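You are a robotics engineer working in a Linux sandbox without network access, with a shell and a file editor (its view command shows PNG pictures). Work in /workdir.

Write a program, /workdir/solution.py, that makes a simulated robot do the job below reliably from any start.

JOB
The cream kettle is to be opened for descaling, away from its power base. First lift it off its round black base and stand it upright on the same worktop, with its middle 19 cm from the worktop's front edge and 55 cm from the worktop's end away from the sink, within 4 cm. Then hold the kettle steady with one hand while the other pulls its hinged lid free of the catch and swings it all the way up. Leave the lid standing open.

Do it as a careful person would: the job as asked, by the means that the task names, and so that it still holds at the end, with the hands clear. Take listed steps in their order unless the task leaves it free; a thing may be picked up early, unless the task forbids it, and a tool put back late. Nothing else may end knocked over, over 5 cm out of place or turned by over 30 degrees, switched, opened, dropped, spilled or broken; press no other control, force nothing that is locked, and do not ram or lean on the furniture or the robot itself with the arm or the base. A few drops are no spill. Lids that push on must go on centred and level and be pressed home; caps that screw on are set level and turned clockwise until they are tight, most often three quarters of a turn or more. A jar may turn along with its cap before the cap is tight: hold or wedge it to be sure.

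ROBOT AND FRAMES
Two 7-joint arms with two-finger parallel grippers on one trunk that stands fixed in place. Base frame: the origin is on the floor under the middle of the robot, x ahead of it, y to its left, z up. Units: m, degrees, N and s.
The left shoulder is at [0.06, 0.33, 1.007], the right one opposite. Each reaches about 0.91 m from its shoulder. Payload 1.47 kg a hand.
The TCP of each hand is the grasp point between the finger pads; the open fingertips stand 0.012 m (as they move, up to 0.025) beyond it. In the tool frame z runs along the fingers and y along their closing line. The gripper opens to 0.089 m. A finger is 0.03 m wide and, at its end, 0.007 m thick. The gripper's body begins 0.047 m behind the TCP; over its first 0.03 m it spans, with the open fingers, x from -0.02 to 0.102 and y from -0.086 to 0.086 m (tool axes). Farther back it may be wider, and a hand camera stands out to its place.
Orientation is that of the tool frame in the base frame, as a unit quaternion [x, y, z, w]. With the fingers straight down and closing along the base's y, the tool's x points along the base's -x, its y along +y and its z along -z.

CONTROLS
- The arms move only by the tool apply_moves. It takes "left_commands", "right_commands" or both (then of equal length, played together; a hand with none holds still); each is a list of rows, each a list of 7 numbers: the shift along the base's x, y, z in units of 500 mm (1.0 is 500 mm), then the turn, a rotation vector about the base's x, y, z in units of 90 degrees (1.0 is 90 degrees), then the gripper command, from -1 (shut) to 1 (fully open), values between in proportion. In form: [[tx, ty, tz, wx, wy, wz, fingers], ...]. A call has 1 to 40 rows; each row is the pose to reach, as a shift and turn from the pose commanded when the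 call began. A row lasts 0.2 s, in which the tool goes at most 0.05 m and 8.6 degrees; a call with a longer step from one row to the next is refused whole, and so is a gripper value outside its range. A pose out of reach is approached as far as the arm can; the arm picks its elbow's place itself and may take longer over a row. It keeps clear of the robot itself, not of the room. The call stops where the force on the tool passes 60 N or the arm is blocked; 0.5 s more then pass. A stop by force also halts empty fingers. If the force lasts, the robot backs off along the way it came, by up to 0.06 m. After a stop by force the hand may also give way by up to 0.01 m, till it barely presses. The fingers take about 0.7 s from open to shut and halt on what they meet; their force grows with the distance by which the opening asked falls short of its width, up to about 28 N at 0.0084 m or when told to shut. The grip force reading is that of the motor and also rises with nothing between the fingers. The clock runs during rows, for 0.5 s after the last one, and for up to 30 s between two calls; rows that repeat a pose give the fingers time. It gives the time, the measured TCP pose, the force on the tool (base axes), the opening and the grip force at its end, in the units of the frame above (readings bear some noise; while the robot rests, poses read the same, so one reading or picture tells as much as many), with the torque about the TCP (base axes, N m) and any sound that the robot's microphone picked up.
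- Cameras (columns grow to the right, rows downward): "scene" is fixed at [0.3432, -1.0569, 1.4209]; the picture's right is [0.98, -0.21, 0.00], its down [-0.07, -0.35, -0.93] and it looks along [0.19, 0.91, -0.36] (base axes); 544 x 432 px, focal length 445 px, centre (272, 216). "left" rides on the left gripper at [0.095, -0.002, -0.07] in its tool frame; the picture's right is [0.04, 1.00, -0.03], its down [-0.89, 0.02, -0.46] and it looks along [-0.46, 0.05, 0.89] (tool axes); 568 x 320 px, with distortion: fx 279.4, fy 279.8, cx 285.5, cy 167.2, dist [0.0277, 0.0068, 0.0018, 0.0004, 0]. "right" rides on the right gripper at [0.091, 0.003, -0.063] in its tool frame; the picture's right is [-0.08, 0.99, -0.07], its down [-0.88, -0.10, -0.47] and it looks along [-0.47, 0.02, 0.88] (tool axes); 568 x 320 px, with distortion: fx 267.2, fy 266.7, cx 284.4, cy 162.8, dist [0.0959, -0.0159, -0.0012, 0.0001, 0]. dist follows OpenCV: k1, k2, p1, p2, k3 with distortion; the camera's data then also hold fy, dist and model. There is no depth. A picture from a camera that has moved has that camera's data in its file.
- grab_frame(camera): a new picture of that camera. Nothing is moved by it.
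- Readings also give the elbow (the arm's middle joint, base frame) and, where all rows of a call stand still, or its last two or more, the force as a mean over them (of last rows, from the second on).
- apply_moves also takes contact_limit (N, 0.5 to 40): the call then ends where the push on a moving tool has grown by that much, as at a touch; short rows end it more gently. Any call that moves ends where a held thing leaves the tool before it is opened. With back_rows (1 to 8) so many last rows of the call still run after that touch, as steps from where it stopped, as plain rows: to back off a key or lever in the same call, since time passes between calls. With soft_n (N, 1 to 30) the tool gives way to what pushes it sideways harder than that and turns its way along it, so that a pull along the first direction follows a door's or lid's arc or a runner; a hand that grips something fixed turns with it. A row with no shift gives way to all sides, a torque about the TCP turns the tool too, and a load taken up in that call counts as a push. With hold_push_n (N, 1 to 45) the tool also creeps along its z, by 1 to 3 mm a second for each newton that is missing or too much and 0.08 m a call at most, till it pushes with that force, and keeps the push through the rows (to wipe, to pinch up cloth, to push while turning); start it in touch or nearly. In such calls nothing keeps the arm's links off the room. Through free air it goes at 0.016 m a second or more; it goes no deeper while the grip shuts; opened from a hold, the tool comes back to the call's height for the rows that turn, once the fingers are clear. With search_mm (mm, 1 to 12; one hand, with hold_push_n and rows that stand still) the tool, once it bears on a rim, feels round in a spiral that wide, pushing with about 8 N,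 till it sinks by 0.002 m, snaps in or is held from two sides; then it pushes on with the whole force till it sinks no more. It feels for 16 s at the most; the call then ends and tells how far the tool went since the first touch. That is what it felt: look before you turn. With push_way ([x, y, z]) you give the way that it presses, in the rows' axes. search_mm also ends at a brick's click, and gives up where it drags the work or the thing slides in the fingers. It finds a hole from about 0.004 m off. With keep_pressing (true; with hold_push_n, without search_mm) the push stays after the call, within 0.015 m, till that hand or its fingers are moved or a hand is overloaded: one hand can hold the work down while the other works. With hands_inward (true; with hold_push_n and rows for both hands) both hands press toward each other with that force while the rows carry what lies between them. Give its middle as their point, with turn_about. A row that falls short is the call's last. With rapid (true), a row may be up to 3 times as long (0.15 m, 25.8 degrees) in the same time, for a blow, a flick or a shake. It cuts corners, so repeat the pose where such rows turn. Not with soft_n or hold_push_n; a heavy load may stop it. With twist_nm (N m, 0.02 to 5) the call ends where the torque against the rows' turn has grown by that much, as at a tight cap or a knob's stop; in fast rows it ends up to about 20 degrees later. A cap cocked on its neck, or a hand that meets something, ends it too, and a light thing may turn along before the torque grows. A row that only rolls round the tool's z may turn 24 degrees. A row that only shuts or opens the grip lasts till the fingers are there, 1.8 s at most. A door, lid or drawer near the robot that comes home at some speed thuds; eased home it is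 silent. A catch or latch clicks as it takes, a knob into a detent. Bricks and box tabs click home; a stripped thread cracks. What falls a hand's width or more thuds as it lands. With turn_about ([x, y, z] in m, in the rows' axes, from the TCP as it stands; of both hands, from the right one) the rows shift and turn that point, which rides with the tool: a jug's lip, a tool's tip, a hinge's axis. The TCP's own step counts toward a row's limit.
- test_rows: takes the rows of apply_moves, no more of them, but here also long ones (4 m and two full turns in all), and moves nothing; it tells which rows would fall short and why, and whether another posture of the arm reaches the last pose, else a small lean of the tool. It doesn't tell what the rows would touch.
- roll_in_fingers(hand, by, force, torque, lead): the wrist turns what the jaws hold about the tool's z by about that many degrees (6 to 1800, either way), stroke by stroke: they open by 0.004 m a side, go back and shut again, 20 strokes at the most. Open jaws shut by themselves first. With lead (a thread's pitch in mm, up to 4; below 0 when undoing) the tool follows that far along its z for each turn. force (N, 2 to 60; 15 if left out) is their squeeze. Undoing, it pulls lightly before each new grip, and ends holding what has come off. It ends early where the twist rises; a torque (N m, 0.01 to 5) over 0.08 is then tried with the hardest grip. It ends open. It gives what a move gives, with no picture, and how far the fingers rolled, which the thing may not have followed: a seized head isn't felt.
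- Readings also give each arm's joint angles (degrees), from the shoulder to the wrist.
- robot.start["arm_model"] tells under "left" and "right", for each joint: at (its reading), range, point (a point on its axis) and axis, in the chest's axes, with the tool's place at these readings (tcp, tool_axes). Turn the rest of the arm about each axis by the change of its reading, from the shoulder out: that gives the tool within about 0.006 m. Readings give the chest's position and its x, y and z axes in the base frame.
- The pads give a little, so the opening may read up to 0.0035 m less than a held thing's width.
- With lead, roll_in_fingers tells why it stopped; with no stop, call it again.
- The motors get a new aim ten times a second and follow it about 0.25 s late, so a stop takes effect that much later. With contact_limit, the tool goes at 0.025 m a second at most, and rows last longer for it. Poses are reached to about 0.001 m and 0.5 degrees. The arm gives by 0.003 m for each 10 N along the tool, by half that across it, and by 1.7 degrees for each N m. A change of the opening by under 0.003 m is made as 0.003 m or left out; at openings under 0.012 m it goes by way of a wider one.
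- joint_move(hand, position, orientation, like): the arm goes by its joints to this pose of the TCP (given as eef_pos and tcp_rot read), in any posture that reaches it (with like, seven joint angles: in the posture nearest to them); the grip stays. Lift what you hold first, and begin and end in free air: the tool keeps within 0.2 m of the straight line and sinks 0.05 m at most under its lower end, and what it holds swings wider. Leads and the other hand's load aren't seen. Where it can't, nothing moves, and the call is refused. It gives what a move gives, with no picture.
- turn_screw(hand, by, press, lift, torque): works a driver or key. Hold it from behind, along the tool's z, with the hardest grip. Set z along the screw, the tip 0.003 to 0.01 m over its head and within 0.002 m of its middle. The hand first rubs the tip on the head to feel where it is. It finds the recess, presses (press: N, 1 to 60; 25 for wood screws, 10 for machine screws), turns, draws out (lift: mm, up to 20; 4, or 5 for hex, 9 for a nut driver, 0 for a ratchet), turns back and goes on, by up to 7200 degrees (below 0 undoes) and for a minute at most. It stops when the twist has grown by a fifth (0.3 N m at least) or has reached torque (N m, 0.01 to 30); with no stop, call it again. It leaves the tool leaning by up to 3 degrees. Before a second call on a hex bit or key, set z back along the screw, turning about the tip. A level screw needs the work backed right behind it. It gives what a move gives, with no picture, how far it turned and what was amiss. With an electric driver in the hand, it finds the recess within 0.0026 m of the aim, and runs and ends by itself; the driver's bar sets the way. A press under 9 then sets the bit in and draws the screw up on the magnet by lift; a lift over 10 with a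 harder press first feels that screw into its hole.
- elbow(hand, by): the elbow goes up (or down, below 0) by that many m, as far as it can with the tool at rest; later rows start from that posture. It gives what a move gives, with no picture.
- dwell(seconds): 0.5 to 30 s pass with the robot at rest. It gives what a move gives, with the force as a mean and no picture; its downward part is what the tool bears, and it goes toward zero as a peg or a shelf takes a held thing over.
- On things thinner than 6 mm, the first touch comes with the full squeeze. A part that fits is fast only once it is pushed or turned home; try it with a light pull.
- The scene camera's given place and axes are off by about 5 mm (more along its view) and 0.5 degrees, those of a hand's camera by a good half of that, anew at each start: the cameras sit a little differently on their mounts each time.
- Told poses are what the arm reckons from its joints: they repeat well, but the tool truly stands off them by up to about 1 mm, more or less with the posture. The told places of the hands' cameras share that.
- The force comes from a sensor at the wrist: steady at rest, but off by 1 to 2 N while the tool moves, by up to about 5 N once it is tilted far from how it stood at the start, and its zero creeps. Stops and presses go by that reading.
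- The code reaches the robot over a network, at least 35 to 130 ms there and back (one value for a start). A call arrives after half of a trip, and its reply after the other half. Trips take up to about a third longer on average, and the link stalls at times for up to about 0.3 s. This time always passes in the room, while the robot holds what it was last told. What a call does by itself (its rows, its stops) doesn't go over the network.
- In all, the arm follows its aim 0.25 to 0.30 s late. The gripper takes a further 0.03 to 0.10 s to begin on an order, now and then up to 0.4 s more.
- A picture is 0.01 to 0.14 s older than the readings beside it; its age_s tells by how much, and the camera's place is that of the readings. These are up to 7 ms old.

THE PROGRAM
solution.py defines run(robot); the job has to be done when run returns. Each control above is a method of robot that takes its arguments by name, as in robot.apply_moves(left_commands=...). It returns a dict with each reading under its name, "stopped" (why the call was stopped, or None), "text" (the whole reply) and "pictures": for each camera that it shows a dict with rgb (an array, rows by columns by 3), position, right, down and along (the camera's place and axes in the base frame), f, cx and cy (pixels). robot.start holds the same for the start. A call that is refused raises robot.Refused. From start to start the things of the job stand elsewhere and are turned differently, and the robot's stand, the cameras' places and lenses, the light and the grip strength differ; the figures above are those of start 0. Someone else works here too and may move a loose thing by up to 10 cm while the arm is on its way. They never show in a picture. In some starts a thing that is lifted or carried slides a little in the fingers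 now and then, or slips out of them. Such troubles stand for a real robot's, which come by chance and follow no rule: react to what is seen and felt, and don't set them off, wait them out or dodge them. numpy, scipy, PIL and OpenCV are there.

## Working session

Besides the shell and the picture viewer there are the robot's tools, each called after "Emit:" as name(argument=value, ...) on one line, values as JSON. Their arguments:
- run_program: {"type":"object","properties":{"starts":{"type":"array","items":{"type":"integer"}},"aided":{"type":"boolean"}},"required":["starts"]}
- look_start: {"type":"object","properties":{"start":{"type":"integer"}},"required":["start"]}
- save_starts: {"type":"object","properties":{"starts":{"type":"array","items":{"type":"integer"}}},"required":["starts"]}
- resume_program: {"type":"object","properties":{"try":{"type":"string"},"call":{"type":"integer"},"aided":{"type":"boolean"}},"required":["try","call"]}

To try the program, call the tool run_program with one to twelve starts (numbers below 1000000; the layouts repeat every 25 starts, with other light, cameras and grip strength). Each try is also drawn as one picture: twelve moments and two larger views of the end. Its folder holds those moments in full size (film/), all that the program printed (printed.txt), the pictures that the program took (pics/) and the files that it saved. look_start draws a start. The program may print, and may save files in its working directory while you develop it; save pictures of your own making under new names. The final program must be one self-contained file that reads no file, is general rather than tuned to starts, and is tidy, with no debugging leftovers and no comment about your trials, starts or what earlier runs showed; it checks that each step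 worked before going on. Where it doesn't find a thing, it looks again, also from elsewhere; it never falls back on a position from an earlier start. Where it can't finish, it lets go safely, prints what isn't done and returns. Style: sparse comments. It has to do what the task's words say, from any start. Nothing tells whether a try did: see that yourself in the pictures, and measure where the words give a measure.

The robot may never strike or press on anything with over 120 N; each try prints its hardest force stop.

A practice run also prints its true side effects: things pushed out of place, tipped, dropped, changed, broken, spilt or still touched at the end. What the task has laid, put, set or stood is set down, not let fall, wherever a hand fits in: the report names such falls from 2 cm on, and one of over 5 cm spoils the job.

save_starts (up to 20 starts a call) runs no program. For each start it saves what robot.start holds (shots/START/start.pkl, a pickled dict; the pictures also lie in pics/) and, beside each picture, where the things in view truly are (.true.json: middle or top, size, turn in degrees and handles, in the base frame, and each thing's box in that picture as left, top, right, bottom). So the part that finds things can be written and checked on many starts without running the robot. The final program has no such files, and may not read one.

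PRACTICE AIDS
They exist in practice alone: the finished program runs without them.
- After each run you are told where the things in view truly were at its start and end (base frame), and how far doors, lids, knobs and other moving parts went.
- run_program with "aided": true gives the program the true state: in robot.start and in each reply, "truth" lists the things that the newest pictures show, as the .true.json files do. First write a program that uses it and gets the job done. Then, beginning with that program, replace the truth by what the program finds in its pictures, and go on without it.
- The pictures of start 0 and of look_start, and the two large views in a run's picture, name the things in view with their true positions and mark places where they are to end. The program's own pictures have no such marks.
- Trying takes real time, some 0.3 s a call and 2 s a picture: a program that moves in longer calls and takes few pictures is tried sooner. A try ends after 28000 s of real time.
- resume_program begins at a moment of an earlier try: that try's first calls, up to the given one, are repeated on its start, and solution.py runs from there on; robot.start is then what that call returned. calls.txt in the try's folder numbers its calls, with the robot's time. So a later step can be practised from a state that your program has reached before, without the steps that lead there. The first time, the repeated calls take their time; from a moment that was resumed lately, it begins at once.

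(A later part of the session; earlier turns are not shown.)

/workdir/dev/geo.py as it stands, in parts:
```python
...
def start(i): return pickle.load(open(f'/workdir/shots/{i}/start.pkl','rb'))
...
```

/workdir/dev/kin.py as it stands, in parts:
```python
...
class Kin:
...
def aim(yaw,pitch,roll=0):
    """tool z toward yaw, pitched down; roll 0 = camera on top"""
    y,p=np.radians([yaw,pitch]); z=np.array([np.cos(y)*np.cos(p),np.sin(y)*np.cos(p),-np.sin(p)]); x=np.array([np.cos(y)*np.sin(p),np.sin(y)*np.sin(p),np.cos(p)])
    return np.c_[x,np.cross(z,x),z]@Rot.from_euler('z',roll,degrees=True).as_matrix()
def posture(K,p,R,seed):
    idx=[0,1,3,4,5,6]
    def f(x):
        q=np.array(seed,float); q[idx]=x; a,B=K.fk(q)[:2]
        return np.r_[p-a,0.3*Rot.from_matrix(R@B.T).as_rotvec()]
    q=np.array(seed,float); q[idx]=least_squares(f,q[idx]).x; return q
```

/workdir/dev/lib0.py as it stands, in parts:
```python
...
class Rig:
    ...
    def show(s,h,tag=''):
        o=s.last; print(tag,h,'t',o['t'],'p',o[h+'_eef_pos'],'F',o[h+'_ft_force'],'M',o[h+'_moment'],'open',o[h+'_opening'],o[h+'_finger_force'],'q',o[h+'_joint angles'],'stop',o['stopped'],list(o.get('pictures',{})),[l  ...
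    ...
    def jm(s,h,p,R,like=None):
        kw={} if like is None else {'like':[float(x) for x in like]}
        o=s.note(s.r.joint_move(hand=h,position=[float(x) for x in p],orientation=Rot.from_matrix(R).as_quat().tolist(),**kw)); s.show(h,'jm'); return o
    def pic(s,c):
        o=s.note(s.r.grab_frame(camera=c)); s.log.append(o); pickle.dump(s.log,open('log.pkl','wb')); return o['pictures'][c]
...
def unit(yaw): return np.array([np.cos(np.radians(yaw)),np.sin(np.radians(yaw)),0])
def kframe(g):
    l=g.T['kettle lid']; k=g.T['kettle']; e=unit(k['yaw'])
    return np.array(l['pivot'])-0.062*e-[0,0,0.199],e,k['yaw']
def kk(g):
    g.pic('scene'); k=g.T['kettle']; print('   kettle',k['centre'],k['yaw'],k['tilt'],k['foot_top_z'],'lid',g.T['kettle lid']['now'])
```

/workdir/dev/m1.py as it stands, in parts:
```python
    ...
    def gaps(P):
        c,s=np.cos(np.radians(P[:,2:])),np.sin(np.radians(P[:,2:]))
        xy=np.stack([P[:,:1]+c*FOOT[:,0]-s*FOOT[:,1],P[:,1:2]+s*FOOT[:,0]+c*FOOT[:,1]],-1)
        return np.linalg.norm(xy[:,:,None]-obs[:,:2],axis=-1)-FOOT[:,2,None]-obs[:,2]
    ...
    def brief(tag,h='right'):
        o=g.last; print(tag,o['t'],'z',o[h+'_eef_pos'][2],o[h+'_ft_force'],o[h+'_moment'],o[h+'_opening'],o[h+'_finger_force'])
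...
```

```bash
cd /workdir && ls && ls dev runs shots && cat dev/geo.py dev/kin.py dev/lib0.py dev/m1.py
```

```text
dev
pics
runs
shots
solution.py
start0
dev:
a.png
b.png
geo.py
kin.py
lib0.py
m1.py
m2.py
mont.py
o.py
t.py

runs:
002_start0
003_start0
003_start11
004_start0
005_start0
006_start0
007_start0
008_start11
008_start5
008_start6
009_start0
010_start0
011_start11
011_start5
011_start6

shots:
0
1
10
11
12
13
14
2
3
4
5
6
7
8
9
import numpy as np, cv2, json, pickle
def proj(p,P):
    P=np.atleast_2d(P)-np.array(p['position'])
    z=P@np.array(p['along']); x=P@np.array(p['right'])/z; y=P@np.array(p['down'])/z
    if 'dist' in p:
        k1,k2,p1,p2,k3=p['dist']; r=x*x+y*y; g=1+k1*r+k2*r*r+k3*r**3
        x,y=x*g+2*p1*x*y+p2*(r+2*x*x), y*g+p1*(r+2*y*y)+2*p2*x*y
    return np.c_[p['cx']+p['f']*x,p['cy']+p.get('fy',p['f'])*y]
def truth(i):
    T={}
    for c in ['scene','left','right']:
        for t in json.load(open(f'/workdir/shots/{i}/pics/000_{c}.true.json'))['things']:
            T[t['name']]=t
    return T
def start(i): return pickle.load(open(f'/workdir/shots/{i}/start.pkl','rb'))
def wframe(T):
    w=T['right worktop']; a=np.radians(w['yaw']); u=np.array([np.cos(a),np.sin(a),0]); v=np.array([-np.sin(a),np.cos(a),0])
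    o=np.array(w['top'])+u*w['size'][0]/2-v*w['size'][1]/2
    return o,np.array([v,-u,[0,0,1]])   # depth, along, up
def ray(p,uv):
    uv=np.atleast_2d(uv).astype(float)
    K=np.array([[p['f'],0,p['cx']],[0,p.get('fy',p['f']),p['cy']],[0,0,1]])
    n=cv2.undistortPoints(uv[:,None],K,np.array(p.get('dist',np.zeros(5)),float))[:,0]
    return np.array(p['along'])+n[:,:1]*np.array(p['right'])+n[:,1:]*np.array(p['down'])
def line(im,p,a,b,s=1,col=(0,255,0)):
    P=np.linspace(a,b,40); P=P[(P-p['position'])@p['along']>0.05]
    if len(P)>1: cv2.polylines(im,[np.round((proj(p,P)+0.5)*s-0.5).astype(np.int32)],False,col,1)
def ortho(p,o,ex,ey,nx,ny,res):
    X,Y=np.meshgrid(np.arange(nx)*res,np.arange(ny)*res)
    P=o+X.reshape(-1,1)*ex+Y.reshape(-1,1)*ey
    uv=proj(p,P).astype(np.float32).reshape(ny,nx,2)
    return cv2.remap(p['rgb'][:,:,::-1].copy(),uv,None,cv2.INTER_CUBIC)
import numpy as np
from scipy.spatial.transform import Rotation as Rot
from scipy.optimize import least_squares
class Kin:
    def __init__(s,st,h):
        m=st['arm_model'][h]; s.at=np.array(m['at']); s.rng=np.array(m['range']); s.pt=np.array(m['point'])+st['chest position']; s.ax=np.array(m['axis']); s.ax/=np.linalg.norm(s.ax,axis=1)[:,None]
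        s.tcp=np.array(m['tcp'])+st['chest position']; s.R=np.array(m['tool_axes']).T
    def fk(s,q):
        R=np.eye(3); t=np.zeros(3); P=[];A=[]
        for i in range(7):
            P.append(R@s.pt[i]+t); A.append(R@s.ax[i])
            r=Rot.from_rotvec(s.ax[i]*np.radians(q[i]-s.at[i])).as_matrix()
            t=t+R@(s.pt[i]-r@s.pt[i]); R=R@r
        return R@s.tcp+t,R@s.R,np.array(P),np.array(A)
    def ik(s,p,R,q,n=60):
        q=np.array(q,float)
        for _ in range(n):
            a,B,P,A=s.fk(q); e=np.r_[p-a,0.3*Rot.from_matrix(R@B.T).as_rotvec()]
            if np.linalg.norm(e)<2e-4: break
            J=np.r_[np.cross(A,a-P).T,0.3*A.T]
            d=J.T@np.linalg.solve(J@J.T+1e-4*np.eye(6),e); d*=min(1,0.2/np.abs(d).max())
            q=np.clip(q+np.degrees(d),s.rng[:,0],s.rng[:,1])
        return q,np.linalg.norm(e)
def aim(yaw,pitch,roll=0):
    """tool z toward yaw, pitched down; roll 0 = camera on top"""
    y,p=np.radians([yaw,pitch]); z=np.array([np.cos(y)*np.cos(p),np.sin(y)*np.cos(p),-np.sin(p)]); x=np.array([np.cos(y)*np.sin(p),np.sin(y)*np.sin(p),np.cos(p)])
    return np.c_[x,np.cross(z,x),z]@Rot.from_euler('z',roll,degrees=True).as_matrix()
def posture(K,p,R,seed):
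    idx=[0,1,3,4,5,6]
    def f(x):
        q=np.array(seed,float); q[idx]=x; a,B=K.fk(q)[:2]
        return np.r_[p-a,0.3*Rot.from_matrix(R@B.T).as_rotvec()]
    q=np.array(seed,float); q[idx]=least_squares(f,q[idx]).x; return q
import pickle
np.set_printoptions(precision=4,suppress=True,linewidth=200)
class Rig:
    def __init__(s,robot):
        s.r=robot; s.last=robot.start; s.grip={h:(1.0 if robot.start[h+'_finger_force']<5 else -1.0) for h in('left','right')}; s.T={}; s.note(robot.start); s.log=[]
    def note(s,o):
        if 'left_eef_pos' in o: s.last=o
        for t in o.get('truth',[]) if isinstance(o.get('truth',[]),list) else o['truth']['things']: s.T[t['name']]=t
        return o
    def pose(s,h): return np.array(s.last[h+'_eef_pos']),Rot.from_quat(s.last[h+'_tcp_rot']).as_matrix()
    def show(s,h,tag=''):
        o=s.last; print(tag,h,'t',o['t'],'p',o[h+'_eef_pos'],'F',o[h+'_ft_force'],'M',o[h+'_moment'],'open',o[h+'_opening'],o[h+'_finger_force'],'q',o[h+'_joint angles'],'stop',o['stopped'],list(o.get('pictures',{})),[l for l in o['text'].split('\n') if 'sound' in l or 'heard' in l])
    def move(s,h,p=None,R=None,grip=None,step=0.03,turn=7,hold=0,**kw):
        p0,R0=s.pose(h); p=p0 if p is None else np.array(p); R=R0 if R is None else R
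        if grip is not None: s.grip[h]=grip
        w=Rot.from_matrix(R@R0.T).as_rotvec(degrees=True)
        n=int(max(1,np.ceil(np.linalg.norm(p-p0)/step),np.ceil(np.linalg.norm(w)/turn)))
        rows=[[*((p-p0)*k/n/0.5),*(w*k/n/90),s.grip[h]] for k in range(1,n+1)]; rows+=rows[-1:]*hold
        o=s.note(s.r.apply_moves(**{h+'_commands':np.array(rows[:40]).tolist()},**kw)); s.show(h,'move')
        if n>40 and not o['stopped']: return s.move(h,p,R,None,step,turn,hold,**kw)
        return o
    def jm(s,h,p,R,like=None):
        kw={} if like is None else {'like':[float(x) for x in like]}
        o=s.note(s.r.joint_move(hand=h,position=[float(x) for x in p],orientation=Rot.from_matrix(R).as_quat().tolist(),**kw)); s.show(h,'jm'); return o
    def pic(s,c):
        o=s.note(s.r.grab_frame(camera=c)); s.log.append(o); pickle.dump(s.log,open('log.pkl','wb')); return o['pictures'][c]
Z=np.array([0,0,1.])
def unit(yaw): return np.array([np.cos(np.radians(yaw)),np.sin(np.radians(yaw)),0])
def kframe(g):
    l=g.T['kettle lid']; k=g.T['kettle']; e=unit(k['yaw'])
    return np.array(l['pivot'])-0.062*e-[0,0,0.199],e,k['yaw']
def kk(g):
    g.pic('scene'); k=g.T['kettle']; print('   kettle',k['centre'],k['yaw'],k['tilt'],k['foot_top_z'],'lid',g.T['kettle lid']['now'])
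FOOT=np.array([[0,0,0.08],[0.048,-0.083,0.016],[0.059,-0.102,0.018],[0.1,0,0.012],[0.125,0,0.014]])
def plan(a,b,obs,n=14):
    a,b=np.array(a),np.array(b); S=np.array([1,1,0.0025])
    def gaps(P):
        c,s=np.cos(np.radians(P[:,2:])),np.sin(np.radians(P[:,2:]))
        xy=np.stack([P[:,:1]+c*FOOT[:,0]-s*FOOT[:,1],P[:,1:2]+s*FOOT[:,0]+c*FOOT[:,1]],-1)
        return np.linalg.norm(xy[:,:,None]-obs[:,:2],axis=-1)-FOOT[:,2,None]-obs[:,2]
    def f(x):
        P=np.vstack([a,x.reshape(-1,3)/S]); M=np.vstack([P[1:],(P[1:]+P[:-1])/2])
        return np.r_[(np.diff(P,axis=0)*S).ravel(),2*np.minimum(gaps(M)-0.035,0).ravel(),(P[-1]-b)*S*[10,10,2]]
    t=np.linspace(0,1,n+1)[1:,None]; x=a+(b-a)*np.c_[t**4,t,t]
    P=np.vstack([a,least_squares(f,(x*S).ravel()).x.reshape(-1,3)/S]); print('gaps',(gaps(P).min((1,2))*1000).round(),'end',P[-1]-b)
    return P
def run(robot):
    g=Rig(robot); K={h:Kin(robot.start,h) for h in ('left','right')}; show=g.show; g.show=lambda h,t='':show(h,t) if g.last['stopped'] else None
    def brief(tag,h='right'):
        o=g.last; print(tag,o['t'],'z',o[h+'_eef_pos'][2],o[h+'_ft_force'],o[h+'_moment'],o[h+'_opening'],o[h+'_finger_force'])
    w=g.T['right worktop']; u=unit(w['yaw']); v=unit(w['yaw']+90); goal=np.array(w['top'])-0.118*v-0.174*u
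    p,R=np.array([0.45,0.3,1.25]),aim(-60,20); g.jm('left',p,R,posture(K['left'],p,R,[20,-30,-30,130,60,60,-60])); g.pic('left')
    c,e,yaw=kframe(g); d=unit(yaw+90); wr=c+0.124*e-0.22*d; S=np.array([0.06,-0.33,wr[2]])
    p=S+0.24*(wr-S)/np.linalg.norm(wr-S)+0.22*d; p[2]=1.27; R=aim(yaw+90,28)
    g.jm('right',p,R,posture(K['right'],p,R,[0,-45,5,130,0,45,0])); g.pic('right'); print(g.last['right_joint angles'])
    g.pic('scene'); c,e,yaw=kframe(g)
    def grasp(c,yaw): R=aim(yaw+90,45); return c+0.1235*unit(yaw)+0.132*Z-0.002*unit(yaw+90),R
    h,R=grasp(c,yaw)
    g.move('right',h-0.15*R[:,2]+0.02*Z,aim(yaw+90,33)); g.pic('right'); g.pic('left'); c,e,yaw=kframe(g)
    h,R=grasp(c,yaw)
    g.move('right',h-0.07*unit(yaw+90)+0.04*Z,R,grip=0); g.pic('right'); c1,e,yaw=kframe(g)
    if np.linalg.norm(c1-c)>0.003:
        print('MOVED',c1-c); c=c1; h,R=grasp(c,yaw); g.move('right',h-0.07*unit(yaw+90)+0.04*Z,R); g.pic('right')
    g.move('right',h-0.007*unit(yaw+90),R,contact_limit=4); g.pic('left')
    g.move('right',grip=-0.28,hold=1); g.move('right',h,R,step=0.002,contact_limit=3); brief('in')
    mugs={}
    for o in g.log[-4:]:
        for t in o['truth']:
            if t['name']=='mug': mugs[tuple(t['centre'])]=t
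    obs=np.array([[*(np.array(t['centre'])+d*unit(t['yaw']))[:2],r] for t in mugs.values() for d,r in[(0,0.039),(0.066,0.011)]]).reshape(-1,3)
    g.move('right',grip=-1,hold=3); brief('shut')
    g.move('right',h+0.022*Z,R,step=0.003,hold=3); brief('up'); kk(g); g.pic('left')
    yaw2=w['yaw']-18; c2=goal-0.016*unit(yaw2)
    P=plan([*c[:2],yaw],[*c2[:2],yaw2],obs)
    for seg in (P[1:5],P[5:10],P[10:]):
        p0,R0=g.pose('right'); rows=[]
        for x,y,a in seg:
            h,R=grasp(np.array([x,y,c[2]+0.022]),a)
            r=np.array([*((h-p0)/0.5),*(Rot.from_matrix(R@R0.T).as_rotvec(degrees=True)/90),-1]); l=rows[-1] if rows else np.r_[np.zeros(6),-1]
            rows+=[l+(r-l)*k/4 for k in (1,2,3,4)]
        g.note(robot.apply_moves(right_commands=np.array(rows).tolist())); g.show('right'); brief('carry'); g.pic('left'); k=g.T['kettle']; print('    ',round(k['yaw']-a),k['tilt'],round(k['foot_top_z'][0]-goal[2],3))
    g.move('right',h-0.05*Z,R,step=0.003,contact_limit=9); brief('down')
    g.move('right',grip=-0.15,hold=3); brief('open'); p,R=g.pose('right')
    g.move('right',p-0.13*R[:,2],R); g.pic('right'); g.pic('left'); kk(g)
    c,e,yaw=kframe(g); t=unit(yaw-90)
    R=aim(yaw+110,28); h=c+0.1245*e+0.105*Z-0.005*R[:,2]
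    g.move('right',h-0.08*R[:,2],R,grip=0.1); g.pic('right')
    g.move('right',h,R,contact_limit=4)
    g.move('right',grip=-1,hold=3); brief('hold')
    knob=c-0.012*e+0.222*Z; L=aim(yaw+40,25); p=knob+0.011*Z-0.012*L[:,2]
    g.move('left',p-0.12*L[:,2],L); g.pic('left')
    g.move('left',p-0.06*L[:,2],L); g.pic('left')
    c,e,yaw=kframe(g); t=unit(yaw-90); knob=c-0.012*e+0.222*Z; piv=c+0.062*e+0.199*Z;  p=knob+0.011*Z-0.012*L[:,2]
    g.move('left',p,L,grip=0.1,contact_limit=4)
    g.move('left',grip=-1,hold=3); brief('knob','left'); out=[]
    for a in [1.5,1.5,1.5,1.5,4,20,20,20,10,4]:
        p,_=g.pose('left'); n=int(np.ceil(a/2))
        o=g.note(robot.apply_moves(left_commands=[[0,0,0,*(-t*a*k/n/90).tolist(),-1] for k in range(1,n+1)],turn_about=(piv-p).tolist())); g.show('left')
        out.append(round(float(np.linalg.norm(o['left_ft_force'])),1))
    print(out); brief('swung','left'); g.pic('scene')
    g.move('left',grip=-0.1,hold=3)
    p,L=g.pose('left'); g.move('left',p-0.07*L[:,2],L,step=0.01); g.pic('left')
    g.move('right',grip=0.1,hold=3); p,R=g.pose('right'); g.move('right',p-0.1*R[:,2],R); g.pic('right')
    g.move('left',c+0.33*Z+0.12*t-0.12*e,aim(yaw+50,20),grip=1); g.pic('left')
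    g.move('right',p-0.12*R[:,2]+0.07*Z,aim(yaw+120,5),grip=1); g.pic('right'); kk(g)
    print(g.last['right_joint angles'],g.last['left_joint angles'])
```

```bash
cd /workdir && ls runs/011_start11 runs/011_start11/pics && cat dev/mont.py && python3 dev/mont.py dev/a.png 3 $(ls runs/011_start11/pics/*.png | head -12) && python3 -c "
import pickle
L=pickle.load(open('runs/011_start11/log.pkl','rb'))
print(len(L)); 
for t in L[3]['truth']: print(t)
print({k:v for k,v in L[3]['pictures']['right'].items() if k!='rgb'})
"
```

```text
runs/011_start11:
calls.txt
film
film.png
log.pkl
pics
printed.txt
solution.py

runs/011_start11/pics:
000_left.json
000_left.png
000_right.json
000_right.png
000_scene.json
000_scene.png
002_left.json
002_left.png
005_right.json
005_right.png
006_scene.json
006_scene.png
008_right.json
008_right.png
009_left.json
009_left.png
011_right.json
011_right.png
014_left.json
014_left.png
020_scene.json
020_scene.png
021_left.json
021_left.png
023_left.json
023_left.png
026_left.json
026_left.png
028_left.json
028_left.png
033_right.json
033_right.png
034_left.json
034_left.png
035_scene.json
035_scene.png
037_right.json
037_right.png
042_left.json
042_left.png
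044_left.json
044_left.png
061_scene.json
061_scene.png
064_left.json
064_left.png
068_right.json
068_right.png
070_left.json
070_left.png
073_right.json
073_right.png
074_scene.json
074_scene.png
import sys, cv2, numpy as np
def mont(ims, cols, out, labels=None):
    h=max(i.shape[0] for i in ims); w=max(i.shape[1] for i in ims)
    rows=(len(ims)+cols-1)//cols
    M=np.zeros((rows*h,cols*w,3),np.uint8)
    for k,i in enumerate(ims):
        i=i.copy()
        if labels: cv2.putText(i,str(labels[k]),(4,16),0,0.55,(0,255,255),2)
        M[k//cols*h:k//cols*h+i.shape[0],k%cols*w:k%cols*w+i.shape[1]]=i
    cv2.imwrite(out,M)
if __name__=='__main__':
    out=sys.argv[1]; cols=int(sys.argv[2]); fs=sys.argv[3:]
    mont([cv2.imread(f) for f in fs],cols,out,['/'.join(f.replace('/pics','').split('/')[-2:]) for f in fs])
24
{'name': 'kettle', 'centre': [0.764, -0.197, 1.023], 'size': [0.219, 0.156, 0.196], 'yaw': -70.0, 'tilt': 0, 'foot_top_z': [0.925, 1.121], 'handles': [[0.796, -0.285, 1.038]]}
{'name': 'right worktop', 'top': [0.681, -0.054, 0.909], 'size': [0.747, 0.596], 'yaw': -88.0}
{'name': 'kettle lid', 'centre': [0.755, -0.17, 1.124], 'handles': [[0.749, -0.155, 1.148]], 'moves': 'turns', 'axis': [0.94, 0.34, 0.0], 'pivot': [0.775, -0.225, 1.124], 'now': -0.0, 'shut_open': [0.0, 82.0]}
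{'name': 'kettle switch', 'centre': [0.682, -0.252, 0.947], 'handles': [[0.678, -0.256, 0.951]], 'moves': 'turns', 'axis': [0.76, -0.65, 0.0], 'pivot': [0.707, -0.222, 0.947], 'now': 0.0, 'shut_open': [0.0, 14.0]}
{'name': 'kettle base', 'centre': [0.751, -0.164, 0.921], 'size': [0.179, 0.179, 0.023], 'yaw': -72.0, 'tilt': 0, 'foot_top_z': [0.909, 0.932]}
{'name': 'mug', 'centre': [0.47, -0.28, 0.957], 'size': [0.116, 0.078, 0.095], 'yaw': 20.0, 'tilt': 0, 'foot_top_z': [0.909, 1.004], 'handles': [[0.52, -0.261, 0.965]]}
{'name': 'mug', 'centre': [0.57, -0.08, 0.957], 'size': [0.116, 0.078, 0.095], 'yaw': 111.0, 'tilt': 0, 'foot_top_z': [0.909, 1.004], 'handles': [[0.551, -0.03, 0.965]]}
{'position': array([ 0.6853, -0.3248,  1.2906]), 'right': array([ 0.381 , -0.9224,  0.063 ]), 'down': array([-0.7925, -0.3609, -0.4917]), 'along': array([ 0.4762,  0.1375, -0.8685]), 'f': 258.9, 'cx': 284.3, 'cy': 157.2, 'fy': 259.8, 'dist': array([ 0.0784, -0.0033, -0.0008,  0.0009,  0.    ]), 'model': 'radial', 'age_s': 0.023}
```

View /workdir/dev/a.png

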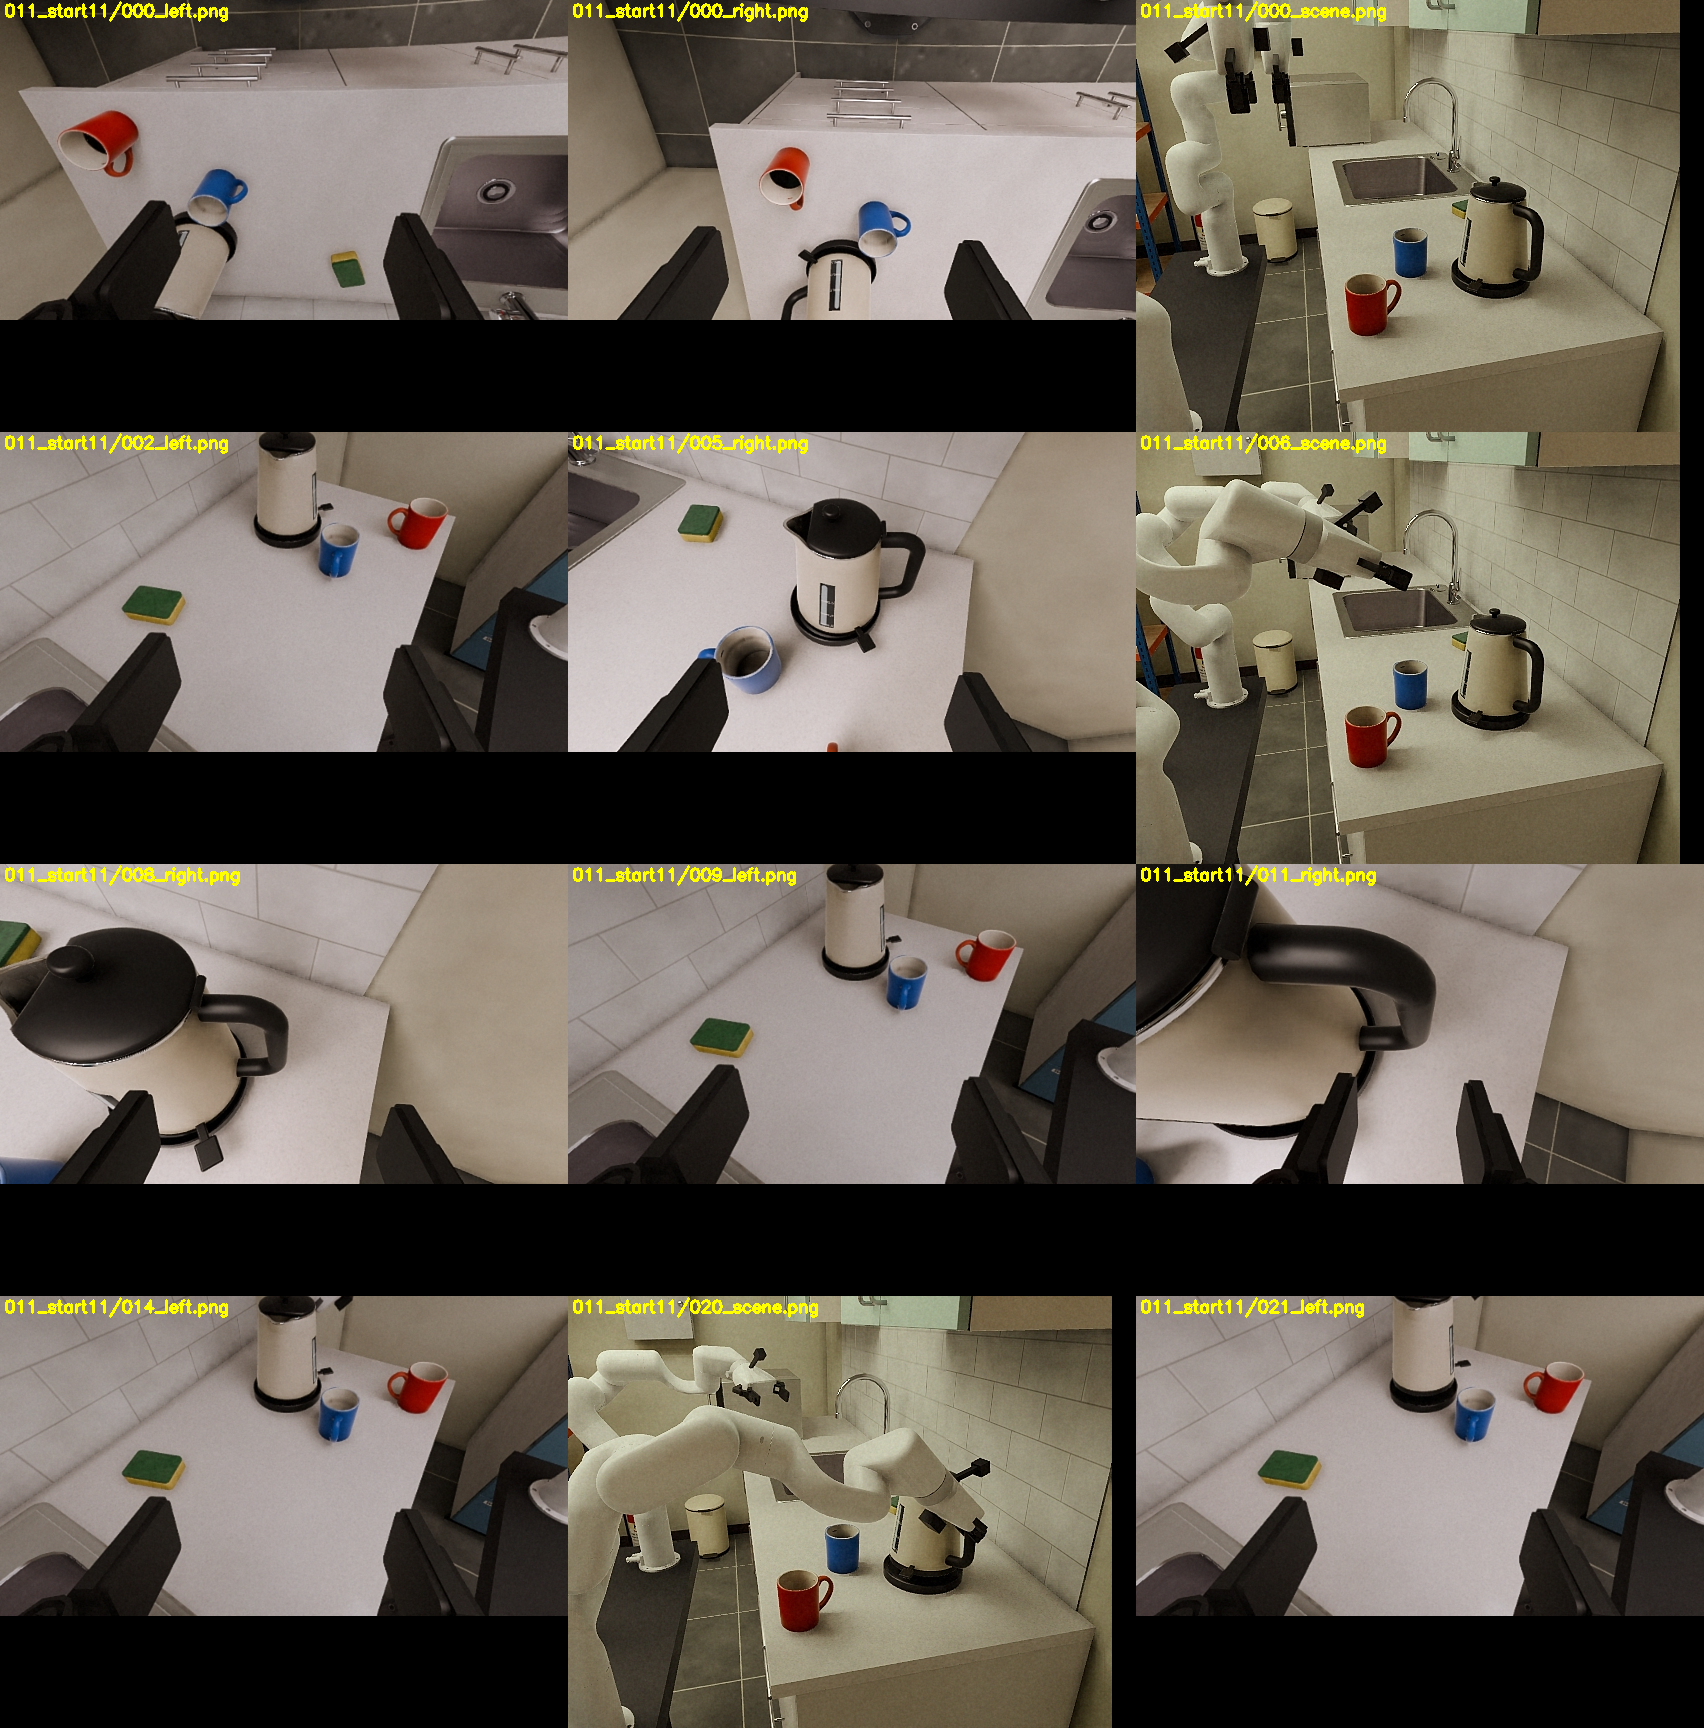

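```bash
cd /workdir && for r in 006_start0 007_start0 009_start0 010_start0; do echo == $r; grep -n "aim(yaw" runs/$r/solution.py | head -4 | cut -c1-260; grep -v "^move\|^jm" runs/$r/printed.txt | head -12 | cut -c1-200; done; echo; head -20 runs/011_start6/printed.txt | cut -c1-200; cat dev/m2.py | cut -c1-260
```

```text
== 006_start0
24:def aim(yaw,pitch,roll=0):
72:    L=aim(yaw+35,25); p=knob+0.011*Z-0.012*L[:,2]
   kettle [0.529, 0.059, 1.004] -106.0 0 [0.906, 1.102] lid -0.0
   kettle [0.529, 0.059, 1.004] -106.0 0 [0.906, 1.102] lid 0.0
2 [0.5377, 0.1098, 1.1445] [-2.2, -1.0, -3.0] [-0.22, 0.33, -0.06] 0.0236 [0.0, 0.7, 0.4] None     [] []
   kettle [0.53, 0.058, 1.004] -106.0 0 [0.905, 1.103] lid 0.1
2 [0.5373, 0.1082, 1.1502] [-2.0, -1.6, -3.4] [-0.13, -0.21, 0.13] 0.0236 [-1.7, 1.2, 0.8] None     [] []
   kettle [0.53, 0.059, 1.004] -106.0 0 [0.906, 1.103] lid 4.4
2 [0.5366, 0.1071, 1.1525] [-1.9, -1.1, -2.4] [-0.05, 0.02, 0.0] 0.0236 [0.6, 1.4, 0.7] None     [] []
   kettle [0.53, 0.059, 1.004] -106.0 0 [0.906, 1.103] lid 6.0
4 [0.5358, 0.1044, 1.1565] [-1.9, -0.5, -1.9] [-0.12, 0.21, -0.05] 0.0236 [-0.3, 1.4, 0.9] None     [] []
10 [0.5326, 0.0949, 1.1692] [-0.7, -0.5, -1.5] [-0.14, -0.08, 0.0] 0.0236 [-0.3, 1.1, 0.7] None     [] []
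   kettle [0.53, 0.059, 1.004] -106.0 0 [0.906, 1.103] lid 19.2
10 [0.5297, 0.0832, 1.1795] [-1.2, 0.8, -1.1] [-0.12, 0.09, -0.07] 0.0236 [0.5, 1.0, 0.5] None     [] []
== 007_start0
24:def aim(yaw,pitch,roll=0):
71:        R=aim(yaw+90,pitch); h=c+0.124*e+zz*Z-0.005*R[:,2]
79:        R=aim(yaw+90,pitch); h=c+0.124*e+0.10*Z-0.005*R[:,2]-d*t
48 0.115 in 0.0015 [0.0, -0.2, 0.4] [0.04, 0.05, 0.0]
48 0.115 out 0.0123 [-0.4, 0.6, 0.4] [-0.02, 0.06, -0.01]
48 0.115 fwd 0.0 [-0.7, -0.3, 0.3] [0.02, -0.02, 0.03]
48 0.115 up 0.0261 [0.0, 0.1, -0.3] [0.0, 0.02, 0.02]
40 0.115 in 0.0016 [-0.1, 0.0, 0.4] [0.0, 0.04, -0.01]
40 0.115 out 0.014 [-0.4, 0.1, 0.1] [-0.01, -0.01, 0.0]
40 0.115 fwd 0.0005 [-0.5, -0.4, 0.6] [0.04, 0.04, 0.05]
40 0.115 up 0.0291 [-0.4, 0.2, 0.3] [0.02, 0.03, 0.03]
40 0 False [(0.58, 0.0248), (0.6, 0.0267), (0.71, 0.0248), (0.55, 0.0229), (0.24, 0.0229), (-0.05, 0.0229)]
48 -0.008 False [(0.58, 0.0239), (0.71, 0.0232), (0.38, 0.0232), (0.2, 0.0232), (-0.11, 0.0232), (-0.55, 0.0232)]
48 -0.004 False [(0.78, 0.0248), (0.79, 0.0232), (0.43, 0.0232), (0.3, 0.0232), (-0.15, 0.0232), (-0.32, 0.0232)]
48 0 True [(0.68, 0.0239), (0.74, 0.0232), (0.31, 0.0232), (0.21, 0.0232), (-0.07, 0.0232), (-0.51, 0.0232)]
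== 009_start0
24:def aim(yaw,pitch,roll=0):
72:        R=aim(yaw+90,pitch); h=c+0.124*e+zz*Z-0.005*R[:,2]; d={'in':-e,'fwd':-t}[name]
45 0.12 0.2 in at [ 1.5 -0.6 -0. ] F [2.6 0.2 0.2] r [-6. 43. 33.]
45 0.12 0.2 fwd at [-0.3  0.3 -0.7] F [1.3 1.8 0. ] r [-78.  54.  50.]
45 0.12 -0.1 in at [-2.5 -0.4 -0. ] F [2.8 1.2 0.5] r [-25.  43.  39.]
45 0.12 -0.1 fwd at [-0.1 -2.6 -0. ] F [1.4 1.3 0.1] r [-66.  72.  18.]
45 0.13 -0.1 in at [-5.1  0.4  0.5] F [1.4 0.9 0.2] r [-37.  51.  42.]
45 0.13 -0.1 fwd at [ 0.2 -7.   0.2] F [1.5 2.  0.3] r [-45.  28.  37.]
35 0.125 -0.1 in at [-7.6  0.2 -0.5] F [2.8 0.8 0.5] r [-22.  50.  38.]
35 0.125 -0.1 fwd at [-0.3 -8.2  0.2] F [ 0.9  1.5 -0.2] r [-75.  44.  14.]
45 0.12 -0.3 in at [ 1.7 -0.5  0.9] F [ 1.6 -0.2  0.4] r [-6.  6. 30.]
45 0.12 -0.3 fwd at [-0.3 -5.4  0.7] F [0.6 1.9 0.5] r [-35.   6.  24.]
== 010_start0
24:def aim(yaw,pitch,roll=0):
71:        R=aim(yaw+90,pitch); h=c+0.1235*e+zz*Z-0.005*R[:,2]-d*t
30 0.13 0 [(1.44, 0.0276, 3), (1.4, 0.0288), (1.39, 0.0288), (1.49, 0.0288), (1.49, 0.0291), (1.51, 0.0301), (1.55, 0.0304), (1.57, 0.0313), (1.59, 0.0316)] 9
40 0.13 -0.005 [(1.46, 0.0267, 1), (1.44, 0.0276), (1.47, 0.0276), (1.54, 0.0279), (1.57, 0.0285), (1.57, 0.0291), (1.58, 0.0295), (1.6, 0.0301), (1.6, 0.0307)] 7
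40 0.13 0 [(1.46, 0.0264, 1), (1.42, 0.0273), (1.5, 0.0273), (1.55, 0.0276), (1.59, 0.0285), (1.58, 0.0288), (1.6, 0.0291), (1.67, 0.0295), (1.83, 0.0295)] 7
40 0.13 0.005 [(1.44, 0.0264, 1), (1.48, 0.0267), (1.6, 0.0267), (1.7, 0.0267), (1.79, 0.0273), (1.88, 0.0273), (2.01, 0.0276), (2.14, 0.0279), (2.18, 0.0285)] 6
47 0.13 0 [(1.51, 0.0245, 2), (1.57, 0.0245), (1.67, 0.0248), (1.59, 0.0257), (1.76, 0.0257), (1.78, 0.026), (1.84, 0.026), (2.0, 0.0264), (2.03, 0.0267)] 3

[-4.6, -41.7, 5.4, 131.0, -37.5, 39.5, 48.0]
in 17.0 z 1.049 [-0.1, 0.0, 0.0] [-0.01, -0.02, 0.01] 0.0324 0.2
shut 18.6 z 1.0488 [1.3, -0.2, 0.2] [-0.56, 0.41, -0.08] 0.024 27.9
up 22.4 z 1.0711 [0.2, 0.1, -13.6] [-1.3, 0.67, -0.02] 0.0272 28.1
   kettle [0.716, -0.248, 1.034] -117.0 2 [0.932, 1.136] lid -0.0
gaps [ 29.  35.  39.  35.  37.  46.  48.  53.  48.  51.  62.  78.  97. 118. 140.] end [ 0.0001 -0.0002 -0.1093]
carry 26.5 z 1.0711 [0.0, -0.3, -13.3] [-1.23, 0.66, 0.03] 0.0272 27.6
     1 3 0.026
carry 31.4 z 1.0709 [0.1, 0.1, -13.6] [-1.31, 0.58, -0.03] 0.0276 27.9
     1 3 0.026
carry 36.2 z 1.0711 [0.0, 0.0, -13.5] [-1.32, 0.54, 0.0] 0.0276 28.1
     2 3 0.024
move right t 40.3 p [0.5386, -0.0009, 1.0341] F [0.1, 0.9, -8.3] M [-0.97, 0.48, 0.02] open 0.0264 26.4 q [12.3, 10.9, 39.2, 105.9, -57.4, 64.3, 100.5] stop stopped in row 17 (right hand): the force o
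down 40.3 z 1.0341 [0.1, 0.9, -8.3] [-0.97, 0.48, 0.02] 0.0264 26.4
open 43.2 z 1.0312 [0.1, 0.0, 0.2] [0.01, 0.02, 0.0] 0.0376 0.1
   kettle [0.575, 0.082, 0.999] -113.0 0 [0.901, 1.097] lid -0.0
hold 52.5 z 1.0082 [0.2, 0.5, 1.0] [-0.72, 0.05, 0.02] 0.024 27.7
knob 61.5 z 1.1389 [-1.9, -0.4, 0.7] [-0.02, 0.1, -0.07] 0.0236 27.8
[2.9, 6.6, 4.0, 3.2, 2.4, 1.5, 1.5, 2.4, 2.7, 2.7]
swung 76.9 z 1.187 [2.4, 0.5, 1.1] [-0.03, -0.05, -0.03] 0.0236 27.9
def run(robot):
    g=Rig(robot); g.show=lambda *a:None; g.grip['right']=0.2
    for pitch,zz,d in [(30,0.13,0),(40,0.13,-0.005),(40,0.13,0),(40,0.13,0.005),(47,0.13,0)]:
        g.pic('scene'); c,e,yaw=kframe(g); t=unit(yaw-90)
        R=aim(yaw+90,pitch); h=c+0.1235*e+zz*Z-0.005*R[:,2]-d*t
        g.move('right',h+0.03*t+0.002*e,R,grip=-0.1); g.move('right',h,R,step=0.005)
        g.move('right',grip=-1,hold=3); g.move('right',h+0.035*Z,R,step=0.002,hold=2); g.pic('scene')
        knob=np.array(g.T['kettle lid']['handles'][0]); L=aim(-70,45)
        out=[(round(float(np.array(g.last['right_moment'])@t),2),g.last['right_opening'],g.T['kettle']['tilt'])]
        g.move('left',knob+0.06*Z-0.015*L[:,2],L,grip=-1); g.move('left',knob+0.022*Z-0.009*L[:,2],L,contact_limit=1.5)
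        for k in range(8):
            o=g.note(robot.apply_moves(left_commands=[[0,0,-0.0025/0.5,0,0,0,-1]]*3))
            out.append((round(float(np.array(o['right_moment'])@t),2),o['right_opening']))
        g.pic('scene'); print(pitch,zz,d,out,g.T['kettle']['tilt'])
        g.move('left',knob+0.06*Z-0.015*L[:,2],L)
        g.move('right',h-0.005*Z,R,step=0.003,contact_limit=9); g.move('right',grip=-0.1,hold=3)
        g.move('right',h+0.03*t+0.003*e,R,step=0.01)
```

```bash
cd /workdir && python3 - <<'E'
s=open('dev/m1.py').read()
s=s.replace("p,R=np.array([0.45,0.3,1.25]),aim(-60,20); g.jm","p,R=np.array([0.45,0.3,1.25]),aim(-60,8); g.jm")
s=s.replace("""    c,e,yaw=kframe(g); d=unit(yaw+90); wr""","""    p,R=np.array([0.5,-0.32,1.27]),aim(5,22); g.jm('right',p,R,posture(K['right'],p,R,[0,-45,5,130,0,45,0])); g.pic('right'); g.pic('scene')
    c,e,yaw=kframe(g); d=unit(yaw+90); wr""")
s=s.replace("g.jm('right',p,R,posture(K['right'],p,R,[0,-45,5,130,0,45,0])); g.pic('right'); print(g.last['right_joint angles'])\n    g.pic('scene');","g.jm('right',p,R,posture(K['right'],p,R,[0,-45,5,130,0,45,0])); g.pic('right')\n   ")
s=s.replace("R=aim(yaw+90,45); return c+0.1235*unit(yaw)+0.132*Z-0.002*unit(yaw+90),R","R=aim(yaw+90,47); return c+0.1235*unit(yaw)+0.134*Z-0.003*unit(yaw+90),R")
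s=s.replace("brief('in')","pass").replace("; brief('shut')","").replace("; brief('carry'); g.pic('left'); k=g.T['kettle']; print('    ',round(k['yaw']-a),k['tilt'],round(k['foot_top_z'][0]-goal[2],3))","; g.pic('left'); k=g.T['kettle']; print(' |',g.last['right_opening'],round(k['yaw']-a),k['tilt'],round(k['foot_top_z'][0]-goal[2],3),end='')")
s=s.replace("brief('up'); kk(g)","brief('up')").replace("; brief('down')","").replace(" brief('open');","").replace("; brief('hold')","").replace(" brief('knob','left');","").replace(" brief('swung','left');","")
s=s.replace("print('gaps',(gaps(P).min((1,2))*1000).round(),'end',P[-1]-b)","print('gap',(gaps(P).min()*1000).round())")
s=s.replace("    print(g.last['right_joint angles'],g.last['left_joint angles'])\n","")
s=s.replace("g.show=lambda h,t='':show(h,t) if g.last['stopped'] else None","g.show=lambda h,t='':print('STOP',g.last['t'],g.last[h+'_ft_force'],g.last['stopped'][11:60]) if g.last['stopped'] else None")
s=s.replace("g.pic('left'); kk(g)","g.pic('left'); g.pic('scene')")
open('dev/m3.py','w').write(s)
E
cat dev/kin.py dev/lib0.py dev/m3.py > solution.py
cd dev && python3 - <<'E'
from kin import *; from geo import *
np.set_printoptions(precision=1,suppress=True)
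for i in (0,3,7):
    st=start(i)
    print(posture(Kin(st,'left'),np.array([0.45,0.3,1.25]),aim(-60,8),[20,-30,-30,130,60,60,-60]),posture(Kin(st,'right'),np.array([0.5,-0.32,1.27]),aim(5,22),[0,-45,5,130,0,45,0]))
print(st['arm_model']['left']['range'])
E
```

```text
[ 11.  -37.7 -30.  132.2  66.4  70.2 -95.7] [ -4.4 -44.    5.  139.7  23.   17.3 -21. ]
[ 11.  -37.8 -30.  132.3  66.3  70.1 -95.7] [ -4.4 -44.1   5.  139.7  23.1  17.4 -21.1]
[ 11.  -37.7 -30.  132.2  66.3  70.2 -95.7] [ -4.4 -44.1   5.  139.7  23.1  17.3 -21.1]
[[-175.0, 175.0], [-116.0, 118.0], [-175.0, 175.0], [-3.0, 181.0], [-175.0, 175.0], [-95.0, 178.0], [-175.0, 175.0]]
```

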